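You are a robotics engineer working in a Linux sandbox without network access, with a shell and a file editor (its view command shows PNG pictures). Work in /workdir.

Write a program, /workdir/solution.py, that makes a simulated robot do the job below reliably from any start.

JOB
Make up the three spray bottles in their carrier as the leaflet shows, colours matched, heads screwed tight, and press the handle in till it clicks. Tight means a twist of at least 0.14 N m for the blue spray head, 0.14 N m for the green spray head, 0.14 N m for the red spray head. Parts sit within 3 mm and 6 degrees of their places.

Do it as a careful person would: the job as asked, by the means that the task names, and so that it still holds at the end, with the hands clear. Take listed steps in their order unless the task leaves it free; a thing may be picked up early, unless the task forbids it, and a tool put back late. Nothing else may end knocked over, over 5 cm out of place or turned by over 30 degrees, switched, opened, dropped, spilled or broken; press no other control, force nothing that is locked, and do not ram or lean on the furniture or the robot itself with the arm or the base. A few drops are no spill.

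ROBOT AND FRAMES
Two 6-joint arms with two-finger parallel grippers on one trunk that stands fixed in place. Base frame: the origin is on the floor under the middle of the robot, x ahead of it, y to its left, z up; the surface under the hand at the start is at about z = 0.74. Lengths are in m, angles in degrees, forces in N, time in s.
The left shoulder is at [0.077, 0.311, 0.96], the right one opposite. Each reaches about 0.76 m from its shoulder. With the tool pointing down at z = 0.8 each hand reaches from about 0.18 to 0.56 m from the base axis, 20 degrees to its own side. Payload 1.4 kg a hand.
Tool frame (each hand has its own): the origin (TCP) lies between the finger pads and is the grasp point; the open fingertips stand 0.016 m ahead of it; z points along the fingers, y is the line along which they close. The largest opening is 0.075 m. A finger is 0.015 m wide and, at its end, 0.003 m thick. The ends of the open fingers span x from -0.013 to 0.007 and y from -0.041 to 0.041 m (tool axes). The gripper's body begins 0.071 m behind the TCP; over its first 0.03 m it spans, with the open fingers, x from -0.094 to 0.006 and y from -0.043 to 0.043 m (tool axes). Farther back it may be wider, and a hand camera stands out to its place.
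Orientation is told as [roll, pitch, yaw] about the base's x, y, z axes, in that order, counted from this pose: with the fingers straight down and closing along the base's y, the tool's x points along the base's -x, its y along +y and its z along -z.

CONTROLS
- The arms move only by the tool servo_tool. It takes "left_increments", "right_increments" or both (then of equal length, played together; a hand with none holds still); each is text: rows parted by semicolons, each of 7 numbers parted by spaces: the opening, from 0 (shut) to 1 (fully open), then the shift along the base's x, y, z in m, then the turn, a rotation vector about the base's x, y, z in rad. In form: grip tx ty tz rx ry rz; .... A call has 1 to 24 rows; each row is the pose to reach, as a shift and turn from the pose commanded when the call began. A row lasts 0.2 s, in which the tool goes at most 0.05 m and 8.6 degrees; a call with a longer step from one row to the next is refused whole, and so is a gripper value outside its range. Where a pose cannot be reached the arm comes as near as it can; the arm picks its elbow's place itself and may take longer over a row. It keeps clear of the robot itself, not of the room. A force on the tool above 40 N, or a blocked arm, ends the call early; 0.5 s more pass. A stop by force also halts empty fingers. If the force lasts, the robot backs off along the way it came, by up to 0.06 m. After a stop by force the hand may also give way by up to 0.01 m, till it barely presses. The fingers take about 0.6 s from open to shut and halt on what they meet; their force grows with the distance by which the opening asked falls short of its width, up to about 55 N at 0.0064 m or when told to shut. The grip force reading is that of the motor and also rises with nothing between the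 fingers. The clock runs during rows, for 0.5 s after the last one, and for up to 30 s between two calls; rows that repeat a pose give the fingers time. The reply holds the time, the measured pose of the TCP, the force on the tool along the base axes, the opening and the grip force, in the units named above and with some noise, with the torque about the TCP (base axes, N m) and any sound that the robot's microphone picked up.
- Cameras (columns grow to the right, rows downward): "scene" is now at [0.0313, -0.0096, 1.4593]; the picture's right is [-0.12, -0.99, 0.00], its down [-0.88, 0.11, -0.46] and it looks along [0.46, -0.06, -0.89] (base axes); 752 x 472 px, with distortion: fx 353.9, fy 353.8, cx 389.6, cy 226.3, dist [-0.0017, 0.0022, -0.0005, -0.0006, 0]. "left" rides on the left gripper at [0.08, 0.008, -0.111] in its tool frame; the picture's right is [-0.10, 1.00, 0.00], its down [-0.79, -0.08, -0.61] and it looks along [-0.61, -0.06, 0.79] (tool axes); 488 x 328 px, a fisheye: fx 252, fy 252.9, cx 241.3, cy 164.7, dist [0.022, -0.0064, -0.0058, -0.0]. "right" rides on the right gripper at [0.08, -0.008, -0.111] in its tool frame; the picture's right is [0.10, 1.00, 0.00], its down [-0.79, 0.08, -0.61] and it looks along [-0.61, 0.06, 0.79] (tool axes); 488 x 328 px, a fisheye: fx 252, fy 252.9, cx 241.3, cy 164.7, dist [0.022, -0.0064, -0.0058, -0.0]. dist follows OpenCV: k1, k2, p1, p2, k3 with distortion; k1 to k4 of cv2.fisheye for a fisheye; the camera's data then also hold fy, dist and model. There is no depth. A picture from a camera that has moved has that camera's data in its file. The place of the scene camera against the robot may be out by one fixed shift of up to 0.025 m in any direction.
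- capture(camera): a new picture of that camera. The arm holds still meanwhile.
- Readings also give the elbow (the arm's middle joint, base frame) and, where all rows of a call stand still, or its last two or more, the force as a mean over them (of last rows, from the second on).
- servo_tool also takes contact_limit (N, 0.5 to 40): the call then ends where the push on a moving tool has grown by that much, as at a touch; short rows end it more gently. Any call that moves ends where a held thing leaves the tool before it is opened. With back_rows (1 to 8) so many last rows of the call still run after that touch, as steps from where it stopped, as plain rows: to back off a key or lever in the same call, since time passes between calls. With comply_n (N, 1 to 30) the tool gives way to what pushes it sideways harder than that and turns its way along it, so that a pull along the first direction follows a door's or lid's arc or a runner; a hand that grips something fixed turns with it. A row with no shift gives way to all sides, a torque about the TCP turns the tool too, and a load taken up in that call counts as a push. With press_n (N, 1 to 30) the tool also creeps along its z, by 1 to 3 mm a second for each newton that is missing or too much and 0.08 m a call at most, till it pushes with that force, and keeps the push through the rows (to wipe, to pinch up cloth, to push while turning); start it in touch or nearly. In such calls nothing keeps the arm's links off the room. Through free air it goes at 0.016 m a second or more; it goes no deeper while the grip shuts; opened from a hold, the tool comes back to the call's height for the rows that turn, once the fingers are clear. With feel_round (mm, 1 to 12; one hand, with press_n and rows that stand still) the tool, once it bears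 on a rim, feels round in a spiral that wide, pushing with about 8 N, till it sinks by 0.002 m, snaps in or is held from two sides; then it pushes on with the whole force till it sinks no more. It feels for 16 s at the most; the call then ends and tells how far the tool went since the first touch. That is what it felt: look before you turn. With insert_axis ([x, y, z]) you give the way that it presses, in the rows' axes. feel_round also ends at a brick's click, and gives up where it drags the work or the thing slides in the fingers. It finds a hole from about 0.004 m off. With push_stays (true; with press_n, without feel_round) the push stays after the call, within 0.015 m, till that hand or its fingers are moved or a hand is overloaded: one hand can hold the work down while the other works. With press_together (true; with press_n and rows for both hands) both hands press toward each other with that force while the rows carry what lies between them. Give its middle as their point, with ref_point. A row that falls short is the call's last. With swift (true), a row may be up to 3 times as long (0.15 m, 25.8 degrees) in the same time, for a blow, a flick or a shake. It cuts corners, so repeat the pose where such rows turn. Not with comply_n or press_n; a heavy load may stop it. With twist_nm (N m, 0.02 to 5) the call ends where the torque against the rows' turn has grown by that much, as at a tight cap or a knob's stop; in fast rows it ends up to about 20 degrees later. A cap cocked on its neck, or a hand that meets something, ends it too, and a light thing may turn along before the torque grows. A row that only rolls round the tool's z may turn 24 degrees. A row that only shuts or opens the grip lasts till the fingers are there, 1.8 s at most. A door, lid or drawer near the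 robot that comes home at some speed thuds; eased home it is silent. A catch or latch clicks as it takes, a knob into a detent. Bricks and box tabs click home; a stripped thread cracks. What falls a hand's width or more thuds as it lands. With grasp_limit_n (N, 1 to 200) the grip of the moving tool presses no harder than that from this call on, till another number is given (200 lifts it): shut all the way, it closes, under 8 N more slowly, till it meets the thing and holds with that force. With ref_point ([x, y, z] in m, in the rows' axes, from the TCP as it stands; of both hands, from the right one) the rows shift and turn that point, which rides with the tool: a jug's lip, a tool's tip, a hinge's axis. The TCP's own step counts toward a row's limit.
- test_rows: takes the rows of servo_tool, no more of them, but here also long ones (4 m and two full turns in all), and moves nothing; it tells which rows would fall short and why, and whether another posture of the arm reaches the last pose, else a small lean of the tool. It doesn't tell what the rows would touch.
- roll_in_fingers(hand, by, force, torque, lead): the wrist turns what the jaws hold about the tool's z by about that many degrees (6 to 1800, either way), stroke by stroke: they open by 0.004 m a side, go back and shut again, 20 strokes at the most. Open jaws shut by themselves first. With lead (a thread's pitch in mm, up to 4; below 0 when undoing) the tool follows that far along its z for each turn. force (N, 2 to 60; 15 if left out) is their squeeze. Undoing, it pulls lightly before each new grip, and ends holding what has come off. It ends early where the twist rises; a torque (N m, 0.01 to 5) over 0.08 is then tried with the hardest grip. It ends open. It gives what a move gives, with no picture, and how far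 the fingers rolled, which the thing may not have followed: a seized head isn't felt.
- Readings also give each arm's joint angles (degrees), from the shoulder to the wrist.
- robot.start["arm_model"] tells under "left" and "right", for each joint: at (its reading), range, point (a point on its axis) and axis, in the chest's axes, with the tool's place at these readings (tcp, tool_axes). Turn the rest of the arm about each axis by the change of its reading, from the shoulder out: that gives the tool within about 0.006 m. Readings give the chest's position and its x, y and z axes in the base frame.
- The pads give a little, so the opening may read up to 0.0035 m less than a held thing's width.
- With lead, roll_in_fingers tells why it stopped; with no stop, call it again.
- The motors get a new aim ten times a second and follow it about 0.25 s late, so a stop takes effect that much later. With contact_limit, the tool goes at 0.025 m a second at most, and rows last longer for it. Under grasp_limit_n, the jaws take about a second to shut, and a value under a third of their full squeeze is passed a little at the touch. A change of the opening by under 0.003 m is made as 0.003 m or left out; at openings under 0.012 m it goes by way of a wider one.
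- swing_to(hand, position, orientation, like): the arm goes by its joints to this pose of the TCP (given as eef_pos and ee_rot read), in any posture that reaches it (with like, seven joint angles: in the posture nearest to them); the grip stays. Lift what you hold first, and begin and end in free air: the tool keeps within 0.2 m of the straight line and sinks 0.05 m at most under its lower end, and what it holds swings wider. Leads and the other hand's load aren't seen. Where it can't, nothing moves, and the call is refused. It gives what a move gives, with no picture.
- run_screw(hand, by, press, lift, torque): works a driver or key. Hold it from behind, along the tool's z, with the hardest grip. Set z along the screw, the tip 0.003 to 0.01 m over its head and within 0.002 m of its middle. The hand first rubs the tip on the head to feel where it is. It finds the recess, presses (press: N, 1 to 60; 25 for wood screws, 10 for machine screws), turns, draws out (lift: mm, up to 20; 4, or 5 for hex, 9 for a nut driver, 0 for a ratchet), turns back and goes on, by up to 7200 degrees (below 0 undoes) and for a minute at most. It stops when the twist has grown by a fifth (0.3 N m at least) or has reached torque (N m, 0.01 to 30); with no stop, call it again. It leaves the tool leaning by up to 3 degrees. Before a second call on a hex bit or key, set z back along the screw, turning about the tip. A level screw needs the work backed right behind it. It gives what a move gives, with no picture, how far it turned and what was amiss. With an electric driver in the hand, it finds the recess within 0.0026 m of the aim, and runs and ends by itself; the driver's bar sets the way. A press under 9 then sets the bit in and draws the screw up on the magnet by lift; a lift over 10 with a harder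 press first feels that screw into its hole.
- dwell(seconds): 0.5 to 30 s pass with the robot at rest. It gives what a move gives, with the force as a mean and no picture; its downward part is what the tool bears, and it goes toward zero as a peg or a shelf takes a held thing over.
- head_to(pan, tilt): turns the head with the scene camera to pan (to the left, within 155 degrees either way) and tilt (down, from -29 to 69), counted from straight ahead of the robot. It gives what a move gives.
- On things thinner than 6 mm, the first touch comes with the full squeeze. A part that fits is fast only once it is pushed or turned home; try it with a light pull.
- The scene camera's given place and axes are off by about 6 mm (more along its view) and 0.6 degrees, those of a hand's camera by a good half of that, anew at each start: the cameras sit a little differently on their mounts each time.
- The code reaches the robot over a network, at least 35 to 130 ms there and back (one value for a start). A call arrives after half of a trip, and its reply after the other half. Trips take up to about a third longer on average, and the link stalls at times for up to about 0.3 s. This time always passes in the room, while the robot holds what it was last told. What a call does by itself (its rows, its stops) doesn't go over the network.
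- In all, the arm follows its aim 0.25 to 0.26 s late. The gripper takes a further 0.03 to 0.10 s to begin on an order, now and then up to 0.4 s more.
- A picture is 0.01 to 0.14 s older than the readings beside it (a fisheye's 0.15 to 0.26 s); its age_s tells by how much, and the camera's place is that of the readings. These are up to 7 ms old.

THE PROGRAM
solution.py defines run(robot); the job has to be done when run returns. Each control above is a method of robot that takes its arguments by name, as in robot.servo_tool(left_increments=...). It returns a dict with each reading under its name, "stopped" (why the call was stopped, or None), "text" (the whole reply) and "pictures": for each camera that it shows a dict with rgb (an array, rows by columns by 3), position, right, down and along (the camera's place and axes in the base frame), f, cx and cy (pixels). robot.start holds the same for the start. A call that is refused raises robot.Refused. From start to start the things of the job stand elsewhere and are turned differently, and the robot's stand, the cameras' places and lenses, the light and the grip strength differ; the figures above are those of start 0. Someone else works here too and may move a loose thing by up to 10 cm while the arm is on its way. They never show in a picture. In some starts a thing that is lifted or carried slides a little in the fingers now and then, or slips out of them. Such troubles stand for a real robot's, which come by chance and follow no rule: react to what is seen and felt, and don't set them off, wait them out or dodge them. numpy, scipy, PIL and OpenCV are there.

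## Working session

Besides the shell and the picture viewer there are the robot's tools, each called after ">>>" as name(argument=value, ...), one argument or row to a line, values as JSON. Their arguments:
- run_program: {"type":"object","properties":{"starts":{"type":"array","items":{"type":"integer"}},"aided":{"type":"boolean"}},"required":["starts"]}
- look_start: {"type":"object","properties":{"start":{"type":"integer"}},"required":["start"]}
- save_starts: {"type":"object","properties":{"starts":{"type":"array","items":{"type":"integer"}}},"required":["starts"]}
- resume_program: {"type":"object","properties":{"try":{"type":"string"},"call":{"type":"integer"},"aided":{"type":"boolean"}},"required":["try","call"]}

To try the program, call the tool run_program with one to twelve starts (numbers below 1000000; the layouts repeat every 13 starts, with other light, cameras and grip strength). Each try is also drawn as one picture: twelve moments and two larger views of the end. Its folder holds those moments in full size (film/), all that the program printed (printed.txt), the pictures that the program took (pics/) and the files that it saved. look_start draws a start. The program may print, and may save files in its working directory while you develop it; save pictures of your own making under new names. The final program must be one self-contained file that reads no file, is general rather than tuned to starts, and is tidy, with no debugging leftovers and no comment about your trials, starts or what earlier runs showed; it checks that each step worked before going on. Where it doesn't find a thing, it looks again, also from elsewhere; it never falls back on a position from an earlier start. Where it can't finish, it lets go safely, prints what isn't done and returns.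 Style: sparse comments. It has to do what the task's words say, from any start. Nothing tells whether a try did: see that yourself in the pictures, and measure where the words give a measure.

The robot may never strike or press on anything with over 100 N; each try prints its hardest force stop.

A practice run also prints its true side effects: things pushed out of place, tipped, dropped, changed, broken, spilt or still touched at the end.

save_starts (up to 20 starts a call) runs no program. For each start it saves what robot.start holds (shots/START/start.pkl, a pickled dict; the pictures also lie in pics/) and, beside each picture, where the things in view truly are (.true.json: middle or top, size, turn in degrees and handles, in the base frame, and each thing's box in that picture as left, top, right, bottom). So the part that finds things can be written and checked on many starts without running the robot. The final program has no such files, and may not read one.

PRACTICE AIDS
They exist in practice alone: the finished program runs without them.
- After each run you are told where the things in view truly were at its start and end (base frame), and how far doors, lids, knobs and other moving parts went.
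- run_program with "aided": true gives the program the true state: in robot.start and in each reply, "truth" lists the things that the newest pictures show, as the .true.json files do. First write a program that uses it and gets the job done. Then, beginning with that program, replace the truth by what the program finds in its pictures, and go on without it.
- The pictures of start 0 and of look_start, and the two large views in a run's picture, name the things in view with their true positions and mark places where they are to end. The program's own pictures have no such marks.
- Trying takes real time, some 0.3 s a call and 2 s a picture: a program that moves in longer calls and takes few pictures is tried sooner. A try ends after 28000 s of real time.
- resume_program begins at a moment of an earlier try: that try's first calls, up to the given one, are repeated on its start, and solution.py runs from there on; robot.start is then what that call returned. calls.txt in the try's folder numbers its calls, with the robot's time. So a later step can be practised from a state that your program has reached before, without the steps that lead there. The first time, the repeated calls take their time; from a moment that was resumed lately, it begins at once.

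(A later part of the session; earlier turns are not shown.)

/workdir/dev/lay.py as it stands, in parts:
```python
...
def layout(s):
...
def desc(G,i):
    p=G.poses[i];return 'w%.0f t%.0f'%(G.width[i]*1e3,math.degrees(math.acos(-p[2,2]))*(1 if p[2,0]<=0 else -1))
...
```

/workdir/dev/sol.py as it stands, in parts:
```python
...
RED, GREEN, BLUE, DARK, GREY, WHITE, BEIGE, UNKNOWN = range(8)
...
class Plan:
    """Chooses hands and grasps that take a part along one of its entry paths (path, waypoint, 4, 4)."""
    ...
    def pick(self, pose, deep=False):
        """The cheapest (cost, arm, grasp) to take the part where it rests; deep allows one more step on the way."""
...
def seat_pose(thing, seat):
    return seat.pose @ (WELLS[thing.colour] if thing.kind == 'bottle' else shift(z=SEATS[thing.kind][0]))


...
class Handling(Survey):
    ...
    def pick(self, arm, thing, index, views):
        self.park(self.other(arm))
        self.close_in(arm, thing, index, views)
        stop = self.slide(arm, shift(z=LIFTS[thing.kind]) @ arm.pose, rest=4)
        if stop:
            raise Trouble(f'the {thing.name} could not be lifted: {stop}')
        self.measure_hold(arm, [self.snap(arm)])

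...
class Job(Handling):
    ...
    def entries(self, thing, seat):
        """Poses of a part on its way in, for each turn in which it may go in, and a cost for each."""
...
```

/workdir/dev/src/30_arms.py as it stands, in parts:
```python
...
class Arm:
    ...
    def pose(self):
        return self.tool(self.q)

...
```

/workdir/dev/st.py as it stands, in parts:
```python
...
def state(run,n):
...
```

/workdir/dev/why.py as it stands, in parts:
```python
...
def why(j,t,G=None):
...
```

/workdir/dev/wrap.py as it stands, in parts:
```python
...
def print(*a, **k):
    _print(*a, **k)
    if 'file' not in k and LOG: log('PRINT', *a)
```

```bash
cd /workdir/dev; cat src/80_*.py src/90_*.py
```

```text
# ---------------------------------------------------------------- taking and placing

GRIP_FORCES = {'bottle': 25, 'ring': 18, 'tube': 20, 'head': 40, 'handle': 45}
# For each kind: its seated height in the frame of what takes it; and over that, the heights at which it
# hovers, may first touch and is let go.
SEATS = {'bottle': (0, .052, .035, .0005), 'ring': (.105, .04, .028, .007), 'tube': (.011, .135, .122, .0015),
         'head': (.123, .037, .0125, -.001), 'handle': (.011, .045, .029, .004)}
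PECKS = [(0, 0), *((radius * math.cos(a * DEG), radius * math.sin(a * DEG))
                   for radius, angles in ((1, (0, 120, 240, 60, 180, 300)), (1.8, (30, 150, 270, 90, 210, 330))) for a in angles)]


def seat_pose(thing, seat):
    return seat.pose @ (WELLS[thing.colour] if thing.kind == 'bottle' else shift(z=SEATS[thing.kind][0]))


def turned_like(place, pose):
    """The pose at a place, with the turn about z and the side up that another pose has."""
    local = inv(place) @ pose
    return place @ rz(bearing(local[:3, 0])) @ (np.eye(4) if local[2, 2] > 0 else OTHER_FACE)


class Handling(Survey):
    """Takes parts, passes them on and sets them in their places."""

    def __init__(self, robot):
        super().__init__(robot)
        self.failed = []

    def grudges(self, thing, arm):
        """Extra cost of the grasps that are like those that have failed."""
        poses = GRASPS[thing.kind].poses
        return sum(2.0 * (norm(poses[:, :3, 2] - grip[:3, 2]) < .3) for was, by, grip in self.failed if was is thing and by is arm)

    def held_guess(self, arm, pitch=0):
        tool = arm.pose
        return Guess(arm.held, tool @ ry(pitch) @ arm.hold, spread((3, .6, 3), (3, 7, 3)), tool)

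    def seat_guess(self, seat):
        sigma = spread((6, 6, 2), (.3, .3, 3)) if seat is self.carrier else spread((4, 4, 2), (1.5, 1.5, .5))
        return Guess(seat, seat.pose, sigma)

    def measure_hold(self, arm, views, seat=None):
        """Finds how a part sits in the fingers, and with it where its seat is."""
        best = None
        for pitch in (0, -18, 18, -40, 40):
            guesses = [self.held_guess(arm, pitch)] + ([self.seat_guess(seat)] if seat else [])
            fit(guesses, views, self.known(), .006 if best is None else .015, (7, 5, 4, 3, 2, 2, 2))
            if best is None or guesses[0].score > best[0].score + .03:
                best = guesses
            if best[0].score > .65:
                break
        for guess in best:
            if guess.score < .3:
                raise Trouble(f'the {guess.thing.name} is not seen where it should be')
        for guess in best:
            self.note(guess)

    def confirm(self, arm, thing, views):
        """Looks once more at a part that the hand is about to take."""
        sigma = spread((2.5, 2.5, 1.2), (.5, .5, 6)) if thing.seat else spread(2.5, 1.5)
        view = self.snap(arm)
        outline = self.outline(thing, view)
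        if outline.share > .3 and outline.match(.007)[0] < .3 * outline.trust:
            raise Trouble(f'the {thing.name} has moved')
        for earlier in views:
            earlier.noise = OTHER_VIEW_NOISE
        guess = fit([Guess(thing, thing.pose, sigma, shift(*thing.centre))], [view, *views], self.known(), .005)[0]
        self.note(guess)

    def close_in(self, arm, thing, index, views=(), force=None, upright=False):
        """Brings a hand round a part and shuts it."""
        grasps = GRASPS[thing.kind]

        def grip():
            return (turned_like(shift(*thing.pose[:3, 3]), thing.pose) if upright else thing.pose) @ grasps.poses[index]

        self.go(arm, arm.solve(grip() @ APPROACH[-1]), grasps.opening[index])
        self.confirm(arm, thing, views)
        self.settle(arm, grip() @ APPROACH[-1], tolerance=.003)
        stop = self.slide(arm, grip(), contact_limit=9)
        if not stop:
            self.settle(arm, grip(), tolerance=.001)
            self.set_jaws(arm, 0, force or GRIP_FORCES[thing.kind])
        if stop or not -.005 < arm.opening - grasps.width[index] < .004:
            self.failed.append((thing, arm, grasps.poses[index]))
            self.let_go(arm, grasps.opening[index])
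            raise Trouble(f'the {arm.side} hand did not get hold of the {thing.name}')
        giver = self.holder(thing)
        if giver:
            giver.held = None
        arm.held, arm.grasp = thing, index
        arm.hold = shift(y=-(inv(arm.pose) @ grip())[1, 3]) @ inv(arm.pose) @ grip() @ inv(grasps.poses[index])

    def let_go(self, arm, opening=None):
        opening, tool = opening or GRASPS[arm.held.kind].opening[arm.grasp], arm.pose
        arm.held = None
        self.set_jaws(arm, opening)
        self.withdraw(arm, tool)

    def pick(self, arm, thing, index, views):
        self.park(self.other(arm))
        self.close_in(arm, thing, index, views)
        stop = self.slide(arm, shift(z=LIFTS[thing.kind]) @ arm.pose, rest=4)
        if stop:
            raise Trouble(f'the {thing.name} could not be lifted: {stop}')
        self.measure_hold(arm, [self.snap(arm)])

    def observe(self, arm, points, count, skipped, avoid=()):
        """Views of a held part from its own hand and from the other one."""
        views = []
        for _ in range(count):
            views += filter(None, [self.look(self.other(arm), points, views, skipped, avoid)])
        for view in views:
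            view.noise = OTHER_VIEW_NOISE
        return [self.snap(arm), *views]

    def hand_over(self, giver, tool, index):
        thing, taker, width = giver.held, self.other(giver), giver.opening
        self.park(taker)
        self.go(giver, giver.solve(tool))
        views = self.observe(giver, marks(thing), 1, [thing])
        self.measure_hold(giver, views)
        self.close_in(taker, thing, index, views)
        self.let_go(giver, min(width + .014, FULL_OPENING))
        self.park(giver)
        self.measure_hold(taker, [self.snap(taker)])

    def put_down(self, arm, path):
        self.park(self.other(arm))
        self.go(arm, arm.solve(path[0] @ inv(arm.hold)))
        self.measure_hold(arm, [self.snap(arm)])
        self.slide(arm, shift(z=.008) @ path[-1] @ inv(arm.hold))
        self.slide(arm, shift(z=-.002) @ path[-1] @ inv(arm.hold), contact_limit=4)
        self.let_go(arm)

    def insert(self, arm, seat, path):
        """Lines a held part up over its seat and lowers it in."""
        thing = arm.held
        _, hover, touch, last = SEATS[thing.kind]

        def at(height, aside=(0, 0)):
            return turned_like(seat_pose(thing, seat) @ shift(*aside, height), path[-1])

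        def height():
            return (inv(at(0)) @ thing.pose)[2, 3] * np.sign(path[-1][2, 2])

        def bring(pose, tolerance):
            self.settle(arm, pose @ inv(arm.hold), pose[:3, 3], tolerance)

        self.park(self.other(arm))
        self.go(arm, arm.solve(path[0] @ inv(arm.hold)))
        bring(at(hover), .002)
        tools = arm.solve(at(last) @ inv(arm.hold) @ APPROACH[[0, 2]])
        avoid = [arm.balls(q, arm.opening + .015) for q in tools if np.isfinite(q).all()]
        points = apply(at(0), box((-.008, .008), (-.008, .008), (touch + .003, hover + .006)))
        for _ in range(3):
            self.measure_hold(arm, self.observe(arm, points, 2, [thing, *seat.riders * (seat.kind == 'bottle')], avoid), seat)
            miss = twist_of(inv(at(hover)) @ thing.pose)
            if norm(miss[:2]) < .006 and norm(miss[3:5]) < 4 * DEG:
                break
            bring(at(hover), .001)
        for peck in PECKS[:13 if thing.kind == 'handle' else 4]:
            aside = np.array(peck) * (.0008 if thing.kind == 'handle' else .0015)
            bring(at(touch + .004, aside), .0005)
            self.slide(arm, at(touch - .007, aside) @ inv(arm.hold), .15, contact_limit=6)
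            if height() < touch - .0035:
                self.slide(arm, at(last) @ inv(arm.hold), .3, contact_limit=7)
                if height() < last + .005:
                    return
            self.slide(arm, at(touch + .006, aside) @ inv(arm.hold))
        bring(at(hover), .002)
        raise Trouble(f'the {thing.name} does not go in')

    def check_seated(self, thing, seat, views):
        """Whether a part that was let go sits in its place; if so it rides with its seat from now on."""
        place = turned_like(seat_pose(thing, seat), thing.pose)
        trials = [fit([Guess(thing, pose, spread(4, (5, 5, 5 if thing.kind in ('head', 'handle') else .5))), self.seat_guess(seat)],
                      views, self.known(), .004) for pose in (place, thing.pose)]
        guess, under = max(trials, key=lambda trial: trial[0].score)
        if guess.score < .35:
            return False
        if under.score > .25:
            self.note(under)
        self.note(guess)
        miss = twist_of(inv(turned_like(seat_pose(thing, seat), thing.pose)) @ thing.pose)
        if norm(miss[:2]) > .005 or abs(miss[2]) > .004 or norm(miss[3:5]) > 7 * DEG:
            return False
        thing.seat = seat
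        seat.riders.append(thing)
        return True


# ---------------------------------------------------------------- the job

TIGHT = .14
THREAD_TURN, THREAD_PITCH, THREAD_DROP = 550, .004, .006
LIGHT_PUSH, FIRM_PUSH = 6, 27


class Job(Handling):
    last_arm = None

    def entries(self, thing, seat):
        """Poses of a part on its way in, for each turn in which it may go in, and a cost for each."""
        _, hover, _, last = SEATS[thing.kind]
        ways = shift(z=[hover, (hover + last) / 2, last])[None]
        if thing.kind == 'handle':
            gaps = np.array([30, 150, 270]) * DEG
            sides = np.r_[shift(.11 * np.cos(gaps), .11 * np.sin(gaps), hover), shift(z=[.19])]
            ways = np.concatenate([sides[:, None], ways.repeat(4, 0)], 1)
        turns = STATIONS['ring'] if thing.kind == 'ring' else SPINS
        paths = (seat_pose(thing, seat) @ ways[:, None] @ turns[:, None]).reshape(-1, *ways.shape[1:])
        near = self.resting(thing, seat, self.carrier, *seat.riders * (seat.kind == 'bottle'))
        near = [t for t in near if t.name not in FLOORS]
        paths = paths[clearance(moved(paths, skin_balls(thing)), near).min(1) > .003]
        if thing.kind == 'handle':
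            return paths, abs(wrap(2 * (bearing(paths[:, -1, :3, 0]) - bearing(seat.pose[:3, 0])))) / 200
        if thing.kind == 'head':
            outward = bearing((self.carrier.pose @ WELLS[thing.colour] - self.carrier.pose)[:3, 3])
            return paths, (bearing(paths[:, -1, :3, 0]) - outward - THREAD_TURN - 35) % 360 / 300
        return paths, np.zeros(len(paths))

    def advance(self, thing, seat):
        """One step that brings a part nearer to its seat."""
        arm = self.holder(thing)
        if arm is None:
            self.refresh()
            views = self.locate(thing)
            plan = Plan(self, thing, *self.entries(thing, seat))
            cost, arm, index = plan.pick(thing.pose)
            if cost == np.inf:
                cost, arm, index = plan.pick(thing.pose, deep=True)
            if cost == np.inf:
                raise Trouble(f'the {thing.name} is out of reach')
            return self.pick(arm, thing, index, views)
        cost, action, *details = Plan(self, thing, *self.entries(thing, seat)).onward(arm, inv(arm.hold), arm.grasp, deep=True)
        if cost == np.inf:
            raise Trouble(f'there is no way on for the {thing.name}')
        if action == 'hand over':
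            return self.hand_over(arm, *details)
        if action == 'put down':
            return self.put_down(arm, *details)
        self.insert(arm, seat, *details)
        self.let_go(arm)
        views = [self.snap(arm), self.snap(self.other(arm))]
        views[1].noise = OTHER_VIEW_NOISE
        if not self.check_seated(thing, seat, views) and not self.check_seated(thing, seat, self.close_views(thing, seat)):
            raise Trouble(f'the {thing.name} does not sit right')

    def recover(self):
        """Takes stock after a step has failed."""
        self.call('dwell', seconds=.5)
        for arm in self.arms:
            if arm.held and arm.opening < GRASPS[arm.held.kind].width[arm.grasp] - .005:
                arm.held.pose, arm.held = None, None
            elif arm.held and arm.held.seat:
                self.let_go(arm)
        self.check_carrier(self.snap())
        self.refresh()

    def persist(self, done, step, tries=7):
        failed = False
        for _ in range(30):
            try:
                if failed:
                    self.recover()
                    failed = False
                if done():
                    return
                step()
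            except Trouble as trouble:
                failed, tries = True, tries - 1
                if not tries:
                    raise
                print(f'Trying again: {trouble}.')
        raise Trouble('it took too many steps')

    def fit_in(self, thing, seat):
        self.persist(lambda: thing.seat, lambda: self.advance(thing, seat))
        if thing.kind == 'tube':
            seat.shape = bottle_shape(seat.colour, with_tube=True)

    def plan_stroke(self, thing, angle, tilt_cost):
        """The (cost, arm, grasp, angle) of the best stroke toward turning an upright part by an angle."""
        grasps, best = GRASPS[thing.kind], NO_WAY
        obstacles, pose = self.resting(thing), turned_like(shift(*thing.pose[:3, 3]), thing.pose)
        angles = np.sign(angle) * np.unique(np.minimum(np.arange(0, 201, 10), abs(angle)))
        for arm in self.arms:
            able = np.flatnonzero(grasps.firm)
            cost = rate(arm, (pose @ grasps.poses[able])[:, None] @ APPROACH, grasps.opening[able], obstacles)
            toll = grasps.cost + tilt_cost * (1 + grasps.poses[:, 2, 2]) + self.grudges(thing, arm) + (arm is not self.last_arm)
            for turned in angles[1:] if angle else angles:
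                able, cost = able[np.isfinite(cost)], cost[np.isfinite(cost)]
                tools = (pose @ rz(turned) @ shift(z=-.002) @ grasps.poses[able])[:, None] @ APPROACH[[0, 2]]
                cost = np.maximum(cost, rate(arm, tools, grasps.opening[able], obstacles))
                if len(able):
                    total = cost + toll[able] - abs(turned) / 30 - 2 * (turned == angle)
                    best = best_of(best, (total.min(), arm, able[total.argmin()], turned))
        if best[0] == np.inf:
            raise Trouble(f'no hand can turn the {thing.name}')
        return best

    def stroke(self, arm, angle, force, **options):
        """Turns the held part about its upright axis while pressing it down. Returns whether the twist stopped it."""
        thing, tool, rest = arm.held, arm.pose, arm.q
        axis, point = shift(*thing.pose[:3, 3]), arm.hold[:3, 3]
        angles = np.linspace(0, angle, 2 + int(abs(angle) / 4))
        path = arm.solve(axis @ shift(z=angles / 360 * THREAD_PITCH * (thing.kind == 'head')) @ rz(angles) @ inv(axis) @ tool)
        if not (arm.freedom(path) > -1.5).all():
            raise Trouble(f'the {arm.side} hand cannot turn that far')
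        stop = None
        for share in (.5, 1) if force > 10 else ():
            stop = stop or self.follow(arm, np.array([rest, rest]), rest=1, push=(force * share, point))
        stop = stop or self.follow(arm, path, .6, 3, push=(force, point) if force else None, **options)
        if force:
            self.follow(arm, np.array([arm.q if stop else path[-1]] * 2), push=(1, point))
        return 'torque' in (stop or '')

    def regrip(self, arm, thing, index):
        self.park(self.other(arm))
        self.close_in(arm, thing, index, force=200, upright=True)
        self.last_arm = arm

    def stand_up(self, thing, height):
        """Notes that a part which was let go stands upright in the carrier again."""
        place = self.carrier.pose @ (WELLS[thing.colour] if thing.kind == 'head' else np.eye(4))
        thing.pose = turned_like(place @ shift(z=height), thing.pose)

    def inspect(self, thing):
        """Measures a seated part and the carrier in two close views. Returns its pose in the carrier's frame."""
        views = self.close_views(thing, thing.seat)
        guesses = fit([self.seat_guess(self.carrier), Guess(thing, thing.pose, spread(4, (3, 3, 8)))], views, self.known(), .008)
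        if min(guess.score for guess in guesses) < .4:
            raise Trouble(f'the {thing.name} is not seen in its place')
        for guess in guesses:
            self.note(guess)
        return inv(self.carrier.pose) @ thing.pose

    def turn_head(self, head, angle, force, **options):
        """One stroke on a head toward an angle. Returns whether the twist stopped it."""
        _, arm, index, angle = self.plan_stroke(head, angle, 3 if force > LIGHT_PUSH else 1)
        self.regrip(arm, head, index)
        before = bearing(head.pose[:3, 0])
        stalled = self.stroke(arm, angle, force, **options)
        head.turned -= angle + wrap(bearing(head.pose[:3, 0]) - before - angle)
        self.let_go(arm)
        self.stand_up(head, SEATS['head'][0] - THREAD_DROP * min(1, head.turned / THREAD_TURN))
        return stalled

    def screw_on(self, head):
        """One stroke toward a tight head. It counts as tight when it is down and has twice stood more than the twist asked."""
        left = THREAD_TURN - head.turned
        if left > 110:
            self.turn_head(head, 40 - left, LIGHT_PUSH)
            return
        force, twist = (FIRM_PUSH, TIGHT + .11) if left > -130 else (FIRM_PUSH + 6, TIGHT + .04)
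        head.stalls = head.stalls + 1 if self.turn_head(head, -max(left, 0) - 45, force, twist_nm=twist) else 0
        if head.stalls >= 2 or left < -130:
            risen = (inv(WELLS[head.colour]) @ self.inspect(head))[2, 3] - SEATS['head'][0] + THREAD_DROP
            head.tight = head.stalls >= 2 and risen < .0022
            if risen >= .0022:
                head.turned, head.stalls = THREAD_TURN * (1 - min(1, risen / THREAD_DROP)), 0
                self.turn_head(head, 60, LIGHT_PUSH)
                raise Trouble(f'the {head.name} has not gone down its thread')

    def off_outward(self, head):
        """How far a head has to turn clockwise for its nozzle to point outward; a little too far counts as below 0."""
        outward = bearing((self.carrier.pose @ WELLS[head.colour] - self.carrier.pose)[:3, 3])
        return (bearing(head.pose[:3, 0]) - outward + 25) % 360 - 25

    def point_outward(self, head):
        """One stroke that turns a tight head together with its bottle."""
        left = self.off_outward(head)
        self.turn_head(head, -left, 0, twist_nm=TIGHT if left > 0 else TIGHT / 2)
        if abs(self.off_outward(head)) < 4:
            self.inspect(head)

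    def screw(self, head):
        self.persist(lambda: head.tight, lambda: self.screw_on(head))
        self.persist(lambda: abs(self.off_outward(head)) < 4, lambda: self.point_outward(head))

    def off_square(self):
        return wrap(2 * (bearing(self.carrier.pose[:3, 0]) - bearing(self.handle.pose[:3, 0]))) / 2

    def press_handle(self):
        """Turns the handle's bar toward the way that the leaflet shows and, once it is there, presses it home."""
        left = self.off_square()
        _, arm, index, angle = self.plan_stroke(self.handle, left, 2)
        self.regrip(arm, self.handle, index)
        self.stroke(arm, angle + wrap(2 * (self.off_square() - left)) / 2, 0)
        if angle == left:
            self.heard = ''
            rest, point = np.array([arm.q] * 2), apply(arm.hold, np.array([0, 0, .21]))[0]
            for force in (8, 14, 20, 26, 32, 37):
                stop = self.follow(arm, rest, rest=3, push=(force, point))
                self.handle.tight = 'snap' in self.heard
                if stop or self.handle.tight:
                    break
            self.follow(arm, np.array([arm.q] * 2) if stop else rest, push=(1, point))
        self.let_go(arm)
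        self.stand_up(self.handle, SEATS['handle'][0])
        if angle == left and not self.handle.tight:
            raise Trouble('the handle did not click')

    def far_first(self, arm):
        return sorted(COLOURS, key=lambda colour: -norm((self.carrier.pose @ WELLS[colour])[:3, 3] - arm.base))

    def steps(self):
        left, right = self.arms
        for colour in self.far_first(left):
            yield self.bottles[colour].name, lambda: self.fit_in(self.bottles[colour], self.carrier)
        for colour in self.far_first(left):
            yield self.rings[colour].name, lambda: self.fit_in(self.rings[colour], self.bottles[colour])
        for tube, colour in zip(self.tubes, self.far_first(left)):
            yield tube.name, lambda: self.fit_in(tube, self.bottles[colour])
        for colour in self.far_first(right):
            yield self.heads[colour].name, lambda: self.fit_in(self.heads[colour], self.bottles[colour])
            yield 'screw', lambda: self.screw(self.heads[colour])
        yield 'handle', lambda: self.fit_in(self.handle, self.carrier)
        yield 'click', lambda: self.persist(lambda: self.handle.tight, self.press_handle, 4)
        yield 'park', lambda: self.park(*self.arms)
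```

```bash
cd /workdir/dev; cat lay.py st.py why.py rs.py ed.py; ls ../shots | head -50; ls ../shots/4 ../shots/4/pics
```

```text
from dv import *
def layout(s):
    st=pickle.load(open(f'/workdir/shots/{s}/start.pkl','rb'));T={t['name']:t for c in ('scene','left','right') for t in json.load(open(f'/workdir/shots/{s}/pics/000_{c}.true.json'))['things']}
    T.setdefault('blue spray head',dict(name='blue spray head',centre=[.72,-.15,.763],yaw=0,tilt=98,size=[0,0,.068]));T.setdefault('red neck ring',dict(name='ring',centre=[.37,.15,.754],yaw=0,tilt=0,size=[0,0,.011]))
    class R: start=st
    j=Job(R);h=T['carrying handle'];j.bench=shift(*h['centre'][:2],BOARD_TOP)@rz(h['yaw']+90)@shift(.005,.22)
    for f in j.fixtures: f.pose=j.bench
    for t,p in zip(j.tubes+[j.handle],TUBE_PLACES+[HANDLE_PLACE]): t.pose=j.bench@p
    j.carrier.pose=tpose(T['bottle carrier'])
    p=st['pictures']['scene'];v=View(p,picture_pose(p),SCENE_VIEW_NOISE,np.vstack([a.balls(a.q,.075) for a in j.arms]))
    for t in j.coloured:
        tt=T[t.name.replace(' ',' neck ' if t.kind=='ring' else ' spray ')];t.pose=tpose(tt)
        if t.pose is None:
            C=[shift(*tt['centre'])@R@shift(*-t.shape.centre) for R in ([rz(tt['yaw']+180)@rx(k*tt['tilt']) for k in (1,-1)] if t.kind=='head' else [rz(tt['yaw']+k)@ry(90) for k in (0,180)] if t.kind=='bottle' else [np.eye(4)])]
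            t.pose=max(C,key=lambda c:Outline(v,t.shape,c,[]).match(.04)[0])
            if t.kind=='ring': t.pose[2,3]=.749
    if s==4: j.heads[BLUE].pose=shift(.702,-.064,.763)@rz(44)@rx(-98)@shift(*-j.heads[BLUE].shape.centre)
    for a in j.arms: a.readings=PARK.copy()
    return j
def desc(G,i):
    p=G.poses[i];return 'w%.0f t%.0f'%(G.width[i]*1e3,math.degrees(math.acos(-p[2,2]))*(1 if p[2,0]<=0 else -1))
if __name__=='__main__':
  print({k:len(g.poses) for k,g in GRASPS.items()})
  for s in map(int,sys.argv[1:]):
    j=layout(s);out=[];t0=time.time()
    order=sorted(COLOURS,key=lambda c:-norm((j.carrier.pose@WELLS[c])[:2,3]-j.arms[0].base[:2]))
    order2=sorted(COLOURS,key=lambda c:-norm((j.carrier.pose@WELLS[c])[:2,3]-j.arms[1].base[:2]))
    steps=[(j.bottles[c],j.carrier) for c in order]+[(j.rings[c],j.bottles[c]) for c in order]+[(t,j.bottles[c]) for t,c in zip(j.tubes,order)]+[(j.heads[c],j.bottles[c]) for c in order2]+[(j.handle,j.carrier)]
    for t,seat in steps:
        P=Plan(j,t,*j.entries(t,seat));c,arm,i=P.pick(t.pose);G=P.grasps
        if c==np.inf: c,arm,i=P.pick(t.pose,True);out.append('DEEP')
        if c==np.inf: out.append(f'{t.name[0]}{t.kind[:2]} FAIL pick{[round(P.pick_costs(a,t.pose).min(),1) for a in j.arms]} place{[round(P.placing[a].min(),1) for a in j.arms]}')
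        else:
            d=f'{t.name[0]}{t.kind[:2]} {c:.1f}{arm.side[0].upper()} {desc(G,i)}'
            o=P.onward(arm,G.poses[i],i,deep=True)
            d+={'insert':'','put down':' PUT'}.get(o[1],'') if o[1]!='hand over' else '>'+desc(G,o[3])
            out.append(d)
        t.pose=seat_pose(t,seat)@(rz(bearing(WELLS[t.colour][:3,3])-bearing((inv(j.carrier.pose)@seat.pose)[:3,0]))@shift(z=-.006) if t.kind=='head' else np.eye(4));t.seat=seat;seat.riders.append(t)
    print(s,'%.0fs'%(time.time()-t0),' | '.join(out).replace('np.float64',''))
from fv import *
import re
from why import why, desc
W=open('/workdir/dev/wrap.py').read();exec(W[W.index('def restore('):W.index('def run(')])
def state(run,n):
    R=Run(run);f=open(f'/workdir/runs/{run}/ck.pkl','rb');ck=None
    while True:
        try: c=pickle.load(f)
        except Exception: break
        if c['n']<=n and ('trouble' not in c or c['n']==n): ck=c
    j=restore(ck,pickle.load(open('/workdir/shots/0/start.pkl','rb')));by={t.name:t for t in j.things}
    if ck['n']==n: return j,by,R
    for name,k,r in R.L[ck['n']-R.base:n-R.base]:
        if 't' in r:
            for a in j.arms: a.update(r)
    F=[x for x in R.F if x['n']<=n];last=F[-1]
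    for k,p in last['things'].items(): by[k].pose=p
    for name in {g[0] for x in F if x['n']==last['n'] for g in x['guesses']}:
        by[name].pose=max((g for x in F if x['n']==last['n'] for g in x['guesses'] if g[0]==name),key=lambda g:g[5])[2]
    return j,by,R
from lay import *
def why(j,t,G=None):
    G=G or GRASPS[t.kind];obs=j.resting(t)
    print(t.name,t.centre,'yaw',round(bearing(t.pose[:3,0])),'bench',apply(inv(j.bench),t.centre)[0],[round(norm((t.centre-a.base)[:2]),3) for a in j.arms])
    for a in j.arms:
        tools=t.pose@G.poses;tools=np.concatenate([(shift(z=LIFTS[t.kind])@tools)[:,None],tools[:,None]@APPROACH],1)
        q=a.solve(tools);fr=a.freedom(q).min(1);ok=np.flatnonzero(fr>-5)
        if not len(ok): print(' ',a.side,'unreach');continue
        B=a.balls(q[ok],G.opening[ok][:,None])
        gaps=np.array([clearance(B,[o],.02).min(1) for o in obs])
        g=gaps.min(0);best=-99
        for k in np.argsort(-g):
            if fr[ok[k]]>best+1 :
                best=fr[ok[k]];T=tools[ok[k],1];print('  ',a.side,'gap %.1f'%(g[k]*1e3),obs[gaps[:,k].argmin()].name,'free %.0f'%best,desc(G,ok[k]),'z',T[:3,2].round(2),'y',T[:3,1].round(2),q[ok[k],1].round())
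                if best>6: break
if __name__=='__main__':
  for s,n in [(0,'green ring'),(1,'green head'),(3,'green ring'),(4,'blue head'),(4,'handle'),(7,'red head'),(9,'blue head'),(10,'blue ring'),(10,'red head')]:
    j=layout(s);t=[t for t in j.things if t.name==n][0]
    for b in j.bottles.values(): b.pose=seat_pose(b,j.carrier)
    if t.kind!='ring':
        for b in j.tubes+list(j.rings.values()): b.pose=None
    if t.kind=='handle':
        for b in j.heads.values(): b.pose=None
    print(s,end=' ');why(j,t)
import sys,pickle,json
run,step=sys.argv[1],int(sys.argv[2]);f=open(f'/workdir/runs/{run}/ck.pkl','rb')
while True:
    ck=pickle.load(f)
    if ck['step']==step: break
pickle.dump(ck,open('/workdir/dev/resume.pkl','wb'));json.dump(dict(ck='/workdir/dev/resume.pkl'),open('/workdir/dev/resume.json','w'));print('call',ck['n'],'t',ck['t'])
def sub(f,a,b):
    import glob
    f=glob.glob('/workdir/dev/src/%s*'%f)[0] if not f.endswith('.py') or f[0].isdigit() else '/workdir/dev/'+f
    s=open(f).read(); assert s.count(a)==1,(f,a,s.count(a)); open(f,'w').write(s.replace(a,b))
0
1
10
11
12
2
3
4
5
6
7
8
9
../shots/4:
pics
start.pkl

../shots/4/pics:
000_left.json
000_left.png
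000_left.true.json
000_right.json
000_right.png
000_right.true.json
000_scene.json
000_scene.png
000_scene.true.json
```

>>> look_start(
  start=4,
)

```text
t: 0.0
left_eef_pos: [0.2439, 0.482, 0.9906]
left_ee_rot: [0.5, 0.0, 0.2]
left_force: [0.6, 0.7, 0.8]
left_ft_torque: [0.0, 0.0, 0.01]
left_opening: 0.075
left_grip_force: 0.0
left_joint angles: [-38.5, 4.0, 0.0, 98.1, 77.7, 90.4, -38.2]
left_elbow: [0.09, 0.3241, 1.2231]
right_eef_pos: [0.2666, -0.0642, 0.9913]
right_ee_rot: [-0.1, -0.3, 0.3]
right_force: [0.4, -0.1, -0.7]
right_ft_torque: [0.01, -0.01, 0.0]
right_opening: 0.075
right_grip_force: 0.1
right_joint angles: [43.4, 15.8, 0.0, 84.0, 80.0, 90.3, 43.1]
right_elbow: [0.127, -0.2369, 1.2141]
chest position: [-0.0001, -0.0002, 0.9601]
chest axes: [[1.0, 0.0, 0.0], [0.0, 1.0, 0.0], [0.0, 0.0, 1.0]]
head pan, tilt: [4.5, 62.5]
pictures: runs/033_start4/pics/000_scene.png, runs/033_start4/pics/000_right.png, runs/033_start4/pics/000_left.png
```

>>> look_start(
  start=9,
)

```text
t: 0.0
left_eef_pos: [0.3045, 0.1365, 0.9911]
left_ee_rot: [-0.4, 0.0, -0.3]
left_force: [-0.6, -0.5, -0.4]
left_ft_torque: [-0.01, 0.0, -0.02]
left_opening: 0.075
left_grip_force: 0.0
left_joint angles: [29.4, 13.0, 0.0, 87.6, 79.3, 89.7, 29.1]
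left_elbow: [0.129, 0.2608, 1.217]
right_eef_pos: [0.3105, -0.1217, 0.9912]
right_ee_rot: [0.4, 0.1, 0.2]
right_force: [-0.6, -0.3, 0.4]
right_ft_torque: [0.02, 0.02, -0.02]
right_opening: 0.075
right_grip_force: 0.1
right_joint angles: [31.0, 15.9, 0.0, 83.9, 80.1, 89.7, 30.8]
right_elbow: [0.139, -0.2519, 1.2139]
chest position: [0.0, 0.0001, 0.96]
chest axes: [[1.0, 0.0, 0.0], [0.0, 1.0, 0.0], [0.0, 0.0, 1.0]]
head pan, tilt: [8.6, 60.2]
pictures: runs/034_start9/pics/000_scene.png, runs/034_start9/pics/000_right.png, runs/034_start9/pics/000_left.png
```

View /workdir/runs/033_start4/pics/000_scene.png

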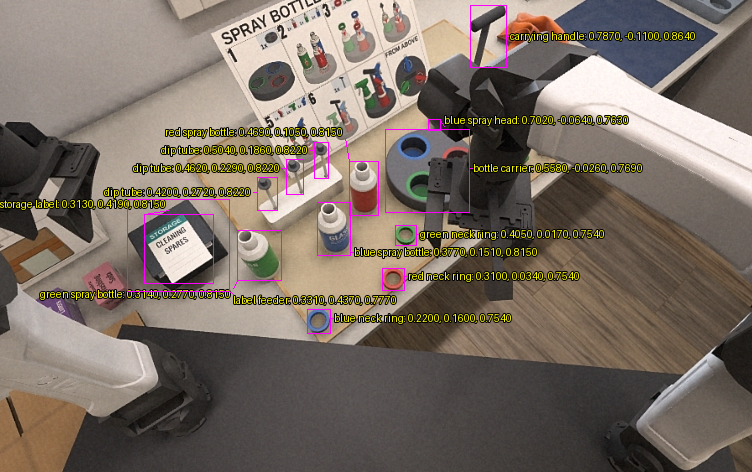

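View /workdir/runs/034_start9/pics/000_scene.png

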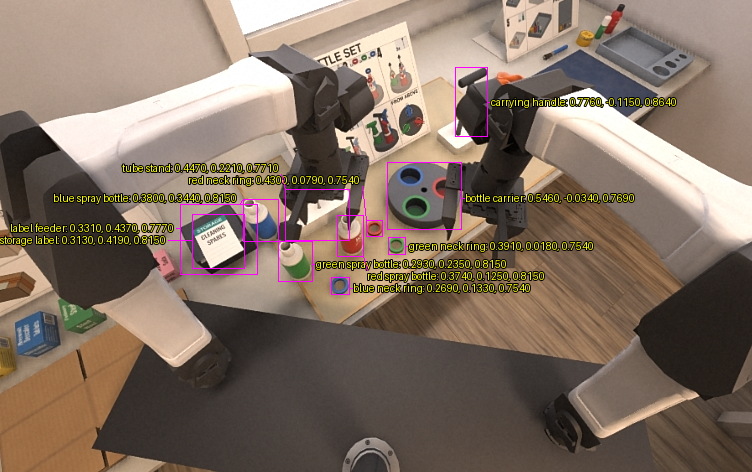

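```bash
cd /workdir/dev; export OMP_NUM_THREADS=1; cat dv.py | head -40; cat > t6.py <<'E'
from st import *
from lay import layout
j=layout(4);t=j.heads[BLUE]
why(j,t)
for b in j.bottles.values(): b.pose=seat_pose(b,j.carrier)
why(j,t)
for run,n,name in (('032_start7',406,'red head'),('032_start12',404,None)):
    j,by,R=state(run,n)
    print(run,[(a.side,a.held and a.held.name,a.grasp) for a in j.arms])
    if name:
        t=by[name];print(t.pose.round(3));t0=time.time()
        if t.pose is not None:
            P=Plan(j,t,*j.entries(t,j.bottles[t.colour]));r=P.pick(t.pose,True);print(r[0],r[1].side,desc(P.grasps,r[2]),time.time()-t0)
            why(j,t)
E
python t6.py
```

```text
import sys,time,pickle,json;sys.path.insert(0,'/workdir/dev')
from sol import *
from util import montage,shots
np.set_printoptions(precision=3,suppress=True,linewidth=170)
def tpose(t):
    n=t['name'];c=np.array(t['centre']);h=t['size'][2]/2
    if 'carrier' in n: return shift(*c)@rz(t['yaw'])@shift(z=-.02)
    if t['tilt']<2 and 'head' in n: return shift(*c)@rz(t['yaw']+180)@shift(-.009,0,-h)
    if t['tilt']<2: return shift(*c)@rz(t['yaw'])@shift(z=-h)
    return None
def draw(view,items,others=(),zoom=2,crop=None,edges=False):
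    im=cv2.resize(view.rgb,None,fx=zoom,fy=zoom,interpolation=cv2.INTER_CUBIC);P=[]
    for shape,pose in items:
        o=Outline(view,shape,pose,[x for x in list(items)+list(others) if x[1] is not pose]);P+=list(o.pixels)
        for p,c in zip(o.pixels,o.channel): cv2.circle(im,tuple(((p+.5)*zoom*8-4).astype(int).tolist()),8,[(0,255,255),(255,0,255),(255,255,0),(255,128,0),(0,0,255)][c],-1,cv2.LINE_AA,3)
    if crop and len(P):
        c=((np.min(P,0)+np.max(P,0))/2*zoom).astype(int);im=cv2.getRectSubPix(im,(crop,crop),tuple(map(float,c)))
    return im
def calls(run):
    f=open(f'/workdir/runs/{run}/calls.pkl','rb');st=pickle.load(f);L=[]
    while True:
        try: L.append(pickle.load(f))
        except Exception: return st,L
def pic(p): return {**p,'rgb':cv2.imdecode(p['rgb'],1)}
def odd(r): return {k:v for k,v in r.items() if v and not k.startswith(('left_','right_','chest','head pan')) and k not in('t','truth','pictures') and 'allow' not in k}
def rows(k): return [(h,np.array([[float(x) for x in r.split()] for r in k[h+'_increments'].split(';')])) for h in('left','right') if h+'_increments' in k][0]
blue head [ 0.702 -0.064  0.763] yaw 44 bench [-0.034 -0.128  0.014] [np.float64(0.738), np.float64(0.684)]
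   left gap -58.4 table free -3 w24 t50 z [0.99 0.07 0.09] y [ 0.1  -0.1  -0.99] [ 36. 111.  24. -52. 131.  92.]
   left gap -61.3 table free 9 w24 t40 z [ 0.99 -0.1   0.11] y [ 0.1  -0.1  -0.99] [ 33. 106.  36. -59. 118.  92.]
   right gap -2.4 board free 18 w33 t-75 z [ 0.7   0.17 -0.7 ] y [0.49 0.6  0.64] [15. 75. 46. 14. 91. 63.]
blue head [ 0.702 -0.064  0.763] yaw 44 bench [-0.034 -0.128  0.014] [np.float64(0.738), np.float64(0.684)]
   left gap -58.4 table free -3 w24 t50 z [0.99 0.07 0.09] y [ 0.1  -0.1  -0.99] [ 36. 111.  24. -52. 131.  92.]
   left gap -61.3 table free 9 w24 t40 z [ 0.99 -0.1   0.11] y [ 0.1  -0.1  -0.99] [ 33. 106.  36. -59. 118.  92.]
   right gap -15.8 carrier free -4 w33 t105 z [ 0.41  0.64 -0.65] y [-0.39 -0.52 -0.76] [  13.   74.   52.   14.   58. -120.]
   right gap -16.3 carrier free 1 w33 t105 z [ 0.51  0.78 -0.36] y [-0.16 -0.33 -0.93] [  11.   75.   69.  -25.   47. -114.]
   right gap -17.5 red bottle free 33 w33 t-60 z [ 0.81 -0.04 -0.59] y [0.49 0.6  0.64] [ 19.  70.  60.  -2. 108.  65.]
032_start7 [('left', None, np.int64(502)), ('right', None, np.int64(472))]
[[-0.129  0.015 -0.992  0.47 ]
 [-0.992 -0.015  0.128 -0.464]
 [-0.013  1.     0.017  0.766]
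 [ 0.     0.     0.     1.   ]]
9.675538496635916 right w18 t90 1.4116332530975342
red head [ 0.435 -0.47   0.767] yaw -97 bench [-0.085 -0.252  0.018] [np.float64(0.857), np.float64(0.412)]
  left unreach
   right gap 5.9 rack free 32 w18 t90 z [-0.01  0.02 -1.  ] y [ 0.99 -0.13 -0.02] [-36.  46.  87.  48.  90.  61.]
032_start12 [('left', None, np.int64(503)), ('right', None, np.int64(542))]
```

```bash
cd /workdir; ls runs | tr '\n' ' '; for r in runs/*_start4; do ls $r | tr '\n' ' '; echo; done; grep -A12 -i '"blue spray head"' shots/4/pics/000_scene.true.json | tr -d '\n ' ; cat dev/fv.py
```

```text
002_start2 003_start2 004_start1 004_start15 004_start2 004_start3 005_start2 006_start2 007_start2 008_start2 009_start2 010_start2 011_start2 012_start2 013_start2 014_start2 015_start2 016_start2 017_start2 018_start2 019_start2 020_start2 021_start2 022_start0 022_start3 022_start4 022_start7 023_start2 023_start5 024_start2 025_start8 026_start2 026_start5 027_start2 028_start2 028_start5 029_start2 029_start5 030_start2 031_start2 032_start0 032_start1 032_start12 032_start2 032_start3 032_start6 032_start7 032_start8 033_start4 034_start9 calls.pkl calls.txt film film.png pics printed.txt solution.py state.pkl 
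pics 
{"time_s":0.0,"things":[{"name":"bottlecarrier","centre":[0.558,-0.026,0.769],"size":[0.194,0.194,0.04],"yaw":-46.0,"tilt":0,"foot_top_z":[0.749,0.789],"box":[385,129,469,212]},{"name":"bluespraybottle","centre":[0.377,0.151,0.815],"size":[0.052,0.052,0.133],"yaw":44.0,"tilt":0,"foot_top_z":[0.749,0.882],"box":[317,202,350,255]},{"name":"blueneckring","centre":[0.22,0.16,0.754],"size":[0.04,0.04,0.011],"yaw":14.0,"tilt":0,"foot_top_z":[0.749,0.76],"box":[307,309,330,333]},{"name":"diptube","centre":[0.42,0.272,0.822],"size":[0.024,0.024,0.137],"yaw":-46.0,"tilt":0,"foot_top_z":[0.754,0.891],"box":[257,177,277,210]},{"name":"greenspraybottle","centre":[0.314,0.277,0.815],"size":[0.052,0.052,0.133],"yaw":-28.0,"tilt":0,"foot_top_z":[0.749,0.882],"box":[237,230,281,280]},{"name":"greenneckring","centre":[0.405,0.017,0.754],"size":[0.04,0.04,0.011],"yaw":-44.0,"tilt":0,"foot_top_z":[0.749,0.76],"box":[395,225,416,245]},{"name":"diptube","centre":[0.462,0.229,0.822],"size":[0.024,0.024,0.137],"yaw":-46.0,"tilt":0,"foot_top_z":[0.754,0.891],"box":[286,159,303,194]},{"name":"redspraybottle","centre":[0.469,0.105,0.815],"size":[0.052,0.052,0.133],"yaw":-161.0,"tilt":0,"foot_top_z":[0.749,0.882],"box":[349,161,378,215]},{"name":"redneckring","centre":[0.31,0.034,0.754],"size":[0.04,0.04,0.011],"yaw":-80.0,"tilt":0,"foot_top_z":[0.749,0.76],"box":[382,268,404,290]},{"name":"diptube","centre":[0.504,0.186,0.822],"size":[0.024,0.024,0.137],"yaw":-46.0,"tilt":0,"foot_top_z":[0.754,0.891],"box":[314,142,328,178]},{"name":"bluesprayhead","centre":[0.702,-0.064,0.763],"size":[0.084,0.034,0.068],"yaw":-136.0,"tilt":98,"foot_top_z":[0.74,0.787],"box":[428,119,440,130]},{"name":"greensprayhead","centre":[0.597,-0.194,0.763],"size":[0.084,0.034,0.068],"yaw":-129.0,"tilt":99,"foot_top_z":[0.74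,0.787]},{"name":"redsprayhead","centre":[0.665,-0.301,0.763],"size":[0.084,0.034,0.068],"yaw":-83.0,"tilt":98,"foot_top_z":[0.74,0.787]},{"name":"carryinghandle","centre":[0.787,-0.11,0.864],"size":[0.084,0.022,0.221],"yaw":-46.0,"tilt":0,"foot_top_z":[0.754,0.975],"box":[470,5,506,67]},{"name":"storagelabel","centre":[0.313,0.419,0.815],"size":[0.076,0.114,0.0],"yaw":-45.0,"tilt":0,"foot_top_z":[0.814,0.816],"box":[144,214,213,283]},{"name":"labelfeeder","centre":[0.331,0.437,0.777],"size":[0.12,0.118,0.075],"yaw":-45.0,"tilt":0,"foot_top_z":[0.74,0.815],"box":[127,199,229,291]}]}from dv import *
import sol
class Run:
    def __init__(s,run):
        s.st,s.L=calls(run);f=open(f'/workdir/runs/{run}/fits.pkl','rb');s.F=[]
        while True:
            try: s.F.append(pickle.load(f))
            except Exception: break
        try: s.base=pickle.load(open(f'/workdir/runs/{run}/ck.pkl','rb'))['n'] if s.st.get('t',1)!=0 else 0
        except Exception: s.base=0
    def picture(s,n):
        name,k,r=s.L[n-1-s.base];return pic(r['pictures'][k['camera']])
    def truth(s,n): return {t['name'].replace('spray ','').replace('neck ','').replace('bottle carrier','carrier').replace('carrying ',''):t for t in s.L[n-1-s.base][2].get('truth') or []}
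    def load(s,f):
        class R: start=pickle.load(open('/workdir/shots/0/start.pkl','rb'))
        global J
        if 'J' not in globals(): J=Job(R)
        by={t.name:t for t in J.things};by['bench']=Thing('bench','fixture',BENCH)
        for t in J.things: t.pose=f['things'].get(t.name)
        for c,t in J.bottles.items(): t.shape=BS[c,t.name in f['tubed']]
        views=[View(s.picture(n),p,no,b) for n,p,no,b in f['views']]
        G=[]
        for n,start,pose,sigma,anchor,score in f['guesses']:
            g=Guess(by[n],start,sigma,anchor);g.pose=pose;g.score=score;G.append(g)
        return G,views,J.known()
    def refit(s,f):
        G,V,T=s.load(f)
        for g in G: g.pose=g.start
        return fit(G,V,T,*f['args'][0],**f['args'][1]),V,T
def overlay(G,V,T,zoom=3,crop=480):
    others=[(t.shape,t.pose) for t in T if all(t is not g.thing for g in G)];out=[]
    for v in V:
        im=draw(v,[(g.thing.shape,g.pose) for g in G],others,zoom);c=v.pixels(apply(G[0].pose,G[0].thing.shape.centre))[0]*zoom
        c=np.clip(c,crop/2,np.array(im.shape[1::-1])-crop/2)
        out.append(cv2.getRectSubPix(im,(crop,crop),tuple(map(float,c))))
    return out
BS={(c,k):bottle_shape(c,k) for c in COLOURS for k in (False,True)}
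if __name__=='__main__':
    R=Run(sys.argv[1]);ims=[];lab=[];zoom=float(os.environ.get('Z',2)) if (os:=__import__('os')) else 2
    for a in sys.argv[2:]:
        n,_,k=a.partition(':');c=[f for f in R.F if f['n']==int(n)]
        f=c[int(k)] if k else max([x for x in c if x['guesses'][0][0]==c[0]['guesses'][0][0]],key=lambda f:f['guesses'][0][5])
        o=overlay(*R.load(f),zoom=zoom,crop=400);ims+=o;lab+=['%s %s %.2f'%(a,f['who'],f['guesses'][0][5])]*len(o)
    montage(ims,min(4,len(ims)),labels=lab)
```

```bash
cd /workdir/runs; grep -l "left the tool" */log.txt */calls.txt 2>/dev/null; grep -n -B14 -A6 "left the tool" 032_start7/log.txt | cut -c1-220; grep -h "PRINT" 032_*/log.txt | cut -c1-200
```

```text
032_start7/log.txt
341- 381  717.4    fit locate red head 0.53/250 [ 0.9 -1.4 -0.1 -1.4 -0.3 -2.7]
342- 381  717.4    fit locate red head 0.52/260 [ 0.4  0.1 -0.9 -0.3 -0.3  0.2]
343- 381  717.4    fit locate green head 0.76/183 [-6.7 -9.8  8.9 -1.3  3.5 -0.1]
344- 381  717.4    fit locate blue head 0.69/63 [-2.3  2.3  0.8 -0.2  0.1  1.9]
345- 381  717.4    fit locate handle 0.85/335 [ 3.2 -2.8  0.5 -0.8  0.   0.9]
346- 381  717.4   pick (6.2,R,134) w33 t135
347- 381  717.4   pick R red head 134 ()
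348- 383  723.3     fit confirm red head 0.90/367 [-0.8 -0.4  0.1  0.1  0.2 -0. ]
349- 384  726.5     slide R miss [ 1.  -0.9  0.3 -0.1 -0.1  0.2] F [-0.9  0.6  0.1] CL
350- 385  727.6     slide R miss [-0.1  0.1 -0.8  0.   0.   0. ] F [ 0.5 -0.2 -0.6] 
351- 386  729.4    close_in (R,red head) w33 t135 open 33.3
352- 387  731.7    slide R miss [-0.9  0.2  0.8  0.2  0.5 -0.1] F [ 0.2  0.1 -0.9]  part [-0.9  0.3  0.9]
353- 388  731.7    fit measure_hold red head 0.71/65 [-0.8  0.4  0.5 -0.3 -0.1  0.4]
354- 388  731.7   hand_over R 18
355: 389  734.5    !! servo_tool {'stopped': 'stopped in row 5 (right hand): the held thing left the tool; the commanded pose is now the measured one', 'stopped in row 5 (right hand)': 'the held thing left the tool; the 
356: 389  734.5   PRINT Trying again: the right arm stopped on its way: stopped in row 5 (right hand): the held thing left the tool; the commanded pose is now the measured one.
357- 389  734.5   recover
358- 391  735.5    refresh
359- 393  738.0   refresh
360- 394  738.0   locate red head
361- 394  738.0    search red head
362- 396  742.7     look R [-12.   6.  11.]
 804 1561.2  PRINT 804 calls, t 1561, real 1929, cpu 57
 476  916.9   PRINT Trying again: the red head is not seen in its place.
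 496  953.3   PRINT Trying again: the red head is not seen in its place.
 518  992.3   PRINT Trying again: the red head is not seen in its place.
 895 1813.1  PRINT 895 calls, t 1813, real 2273, cpu 62
 404  755.3   PRINT Trying again: there is no way on for the blue head.
 408  760.7   PRINT Trying again: there is no way on for the blue head.
 411  762.5   PRINT Trying again: there is no way on for the blue head.
 414  764.6   PRINT Trying again: there is no way on for the blue head.
 417  766.5   PRINT Trying again: there is no way on for the blue head.
 420  768.3   PRINT Trying again: there is no way on for the blue head.
 423  770.2  PRINT FAILED 9 blue head there is no way on for the blue head
 423  770.2  PRINT 423 calls, t 770, real 762, cpu 27
 507  986.5   PRINT Trying again: the blue head is not seen in its place.
 791 1567.0  PRINT 791 calls, t 1567, real 2019, cpu 54
 508 1022.1   PRINT Trying again: the right arm has no free way.
 510 1023.8   PRINT Trying again: the right arm has no free way.
 512 1025.7   PRINT Trying again: the right arm has no free way.
 514 1027.5   PRINT Trying again: the right arm has no free way.
 516 1029.4   PRINT Trying again: the right arm has no free way.
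 518 1031.2   PRINT Trying again: the right arm has no free way.
 520 1033.0  PRINT FAILED 10 screw the right arm has no free way
 520 1033.0  PRINT 520 calls, t 1033, real 1162, cpu 37
 104  188.7   PRINT Trying again: the blue bottle is out of reach.
 113  202.9   PRINT Trying again: the blue bottle is out of reach.
 122  217.1   PRINT Trying again: the blue bottle is out of reach.
 131  231.2   PRINT Trying again: the blue bottle is out of reach.
 140  245.5   PRINT Trying again: the blue bottle is out of reach.
 149  259.6   PRINT Trying again: the blue bottle is out of reach.
 158  273.8  PRINT FAILED 1 blue bottle the blue bottle is out of reach
 158  273.8  PRINT 158 calls, t 274, real 240, cpu 16
 389  734.5   PRINT Trying again: the right arm stopped on its way: stopped in row 5 (right hand): the held thing left the tool; the commanded pose is now the measured one.
 406  762.6   PRINT Trying again: the red head is out of reach.
 415  777.6   PRINT Trying again: the red head is out of reach.
 424  792.3   PRINT Trying again: the red head is out of reach.
 433  806.9   PRINT Trying again: the red head is out of reach.
 442  821.5   PRINT Trying again: the red head is out of reach.
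 451  836.0  PRINT FAILED 9 red head the red head is out of reach
 451  836.0  PRINT 451 calls, t 836, real 838, cpu 36
 553 1092.5   PRINT Trying again: the blue head is not seen in its place.
 869 1743.9  PRINT 869 calls, t 1744, real 2180, cpu 59
```

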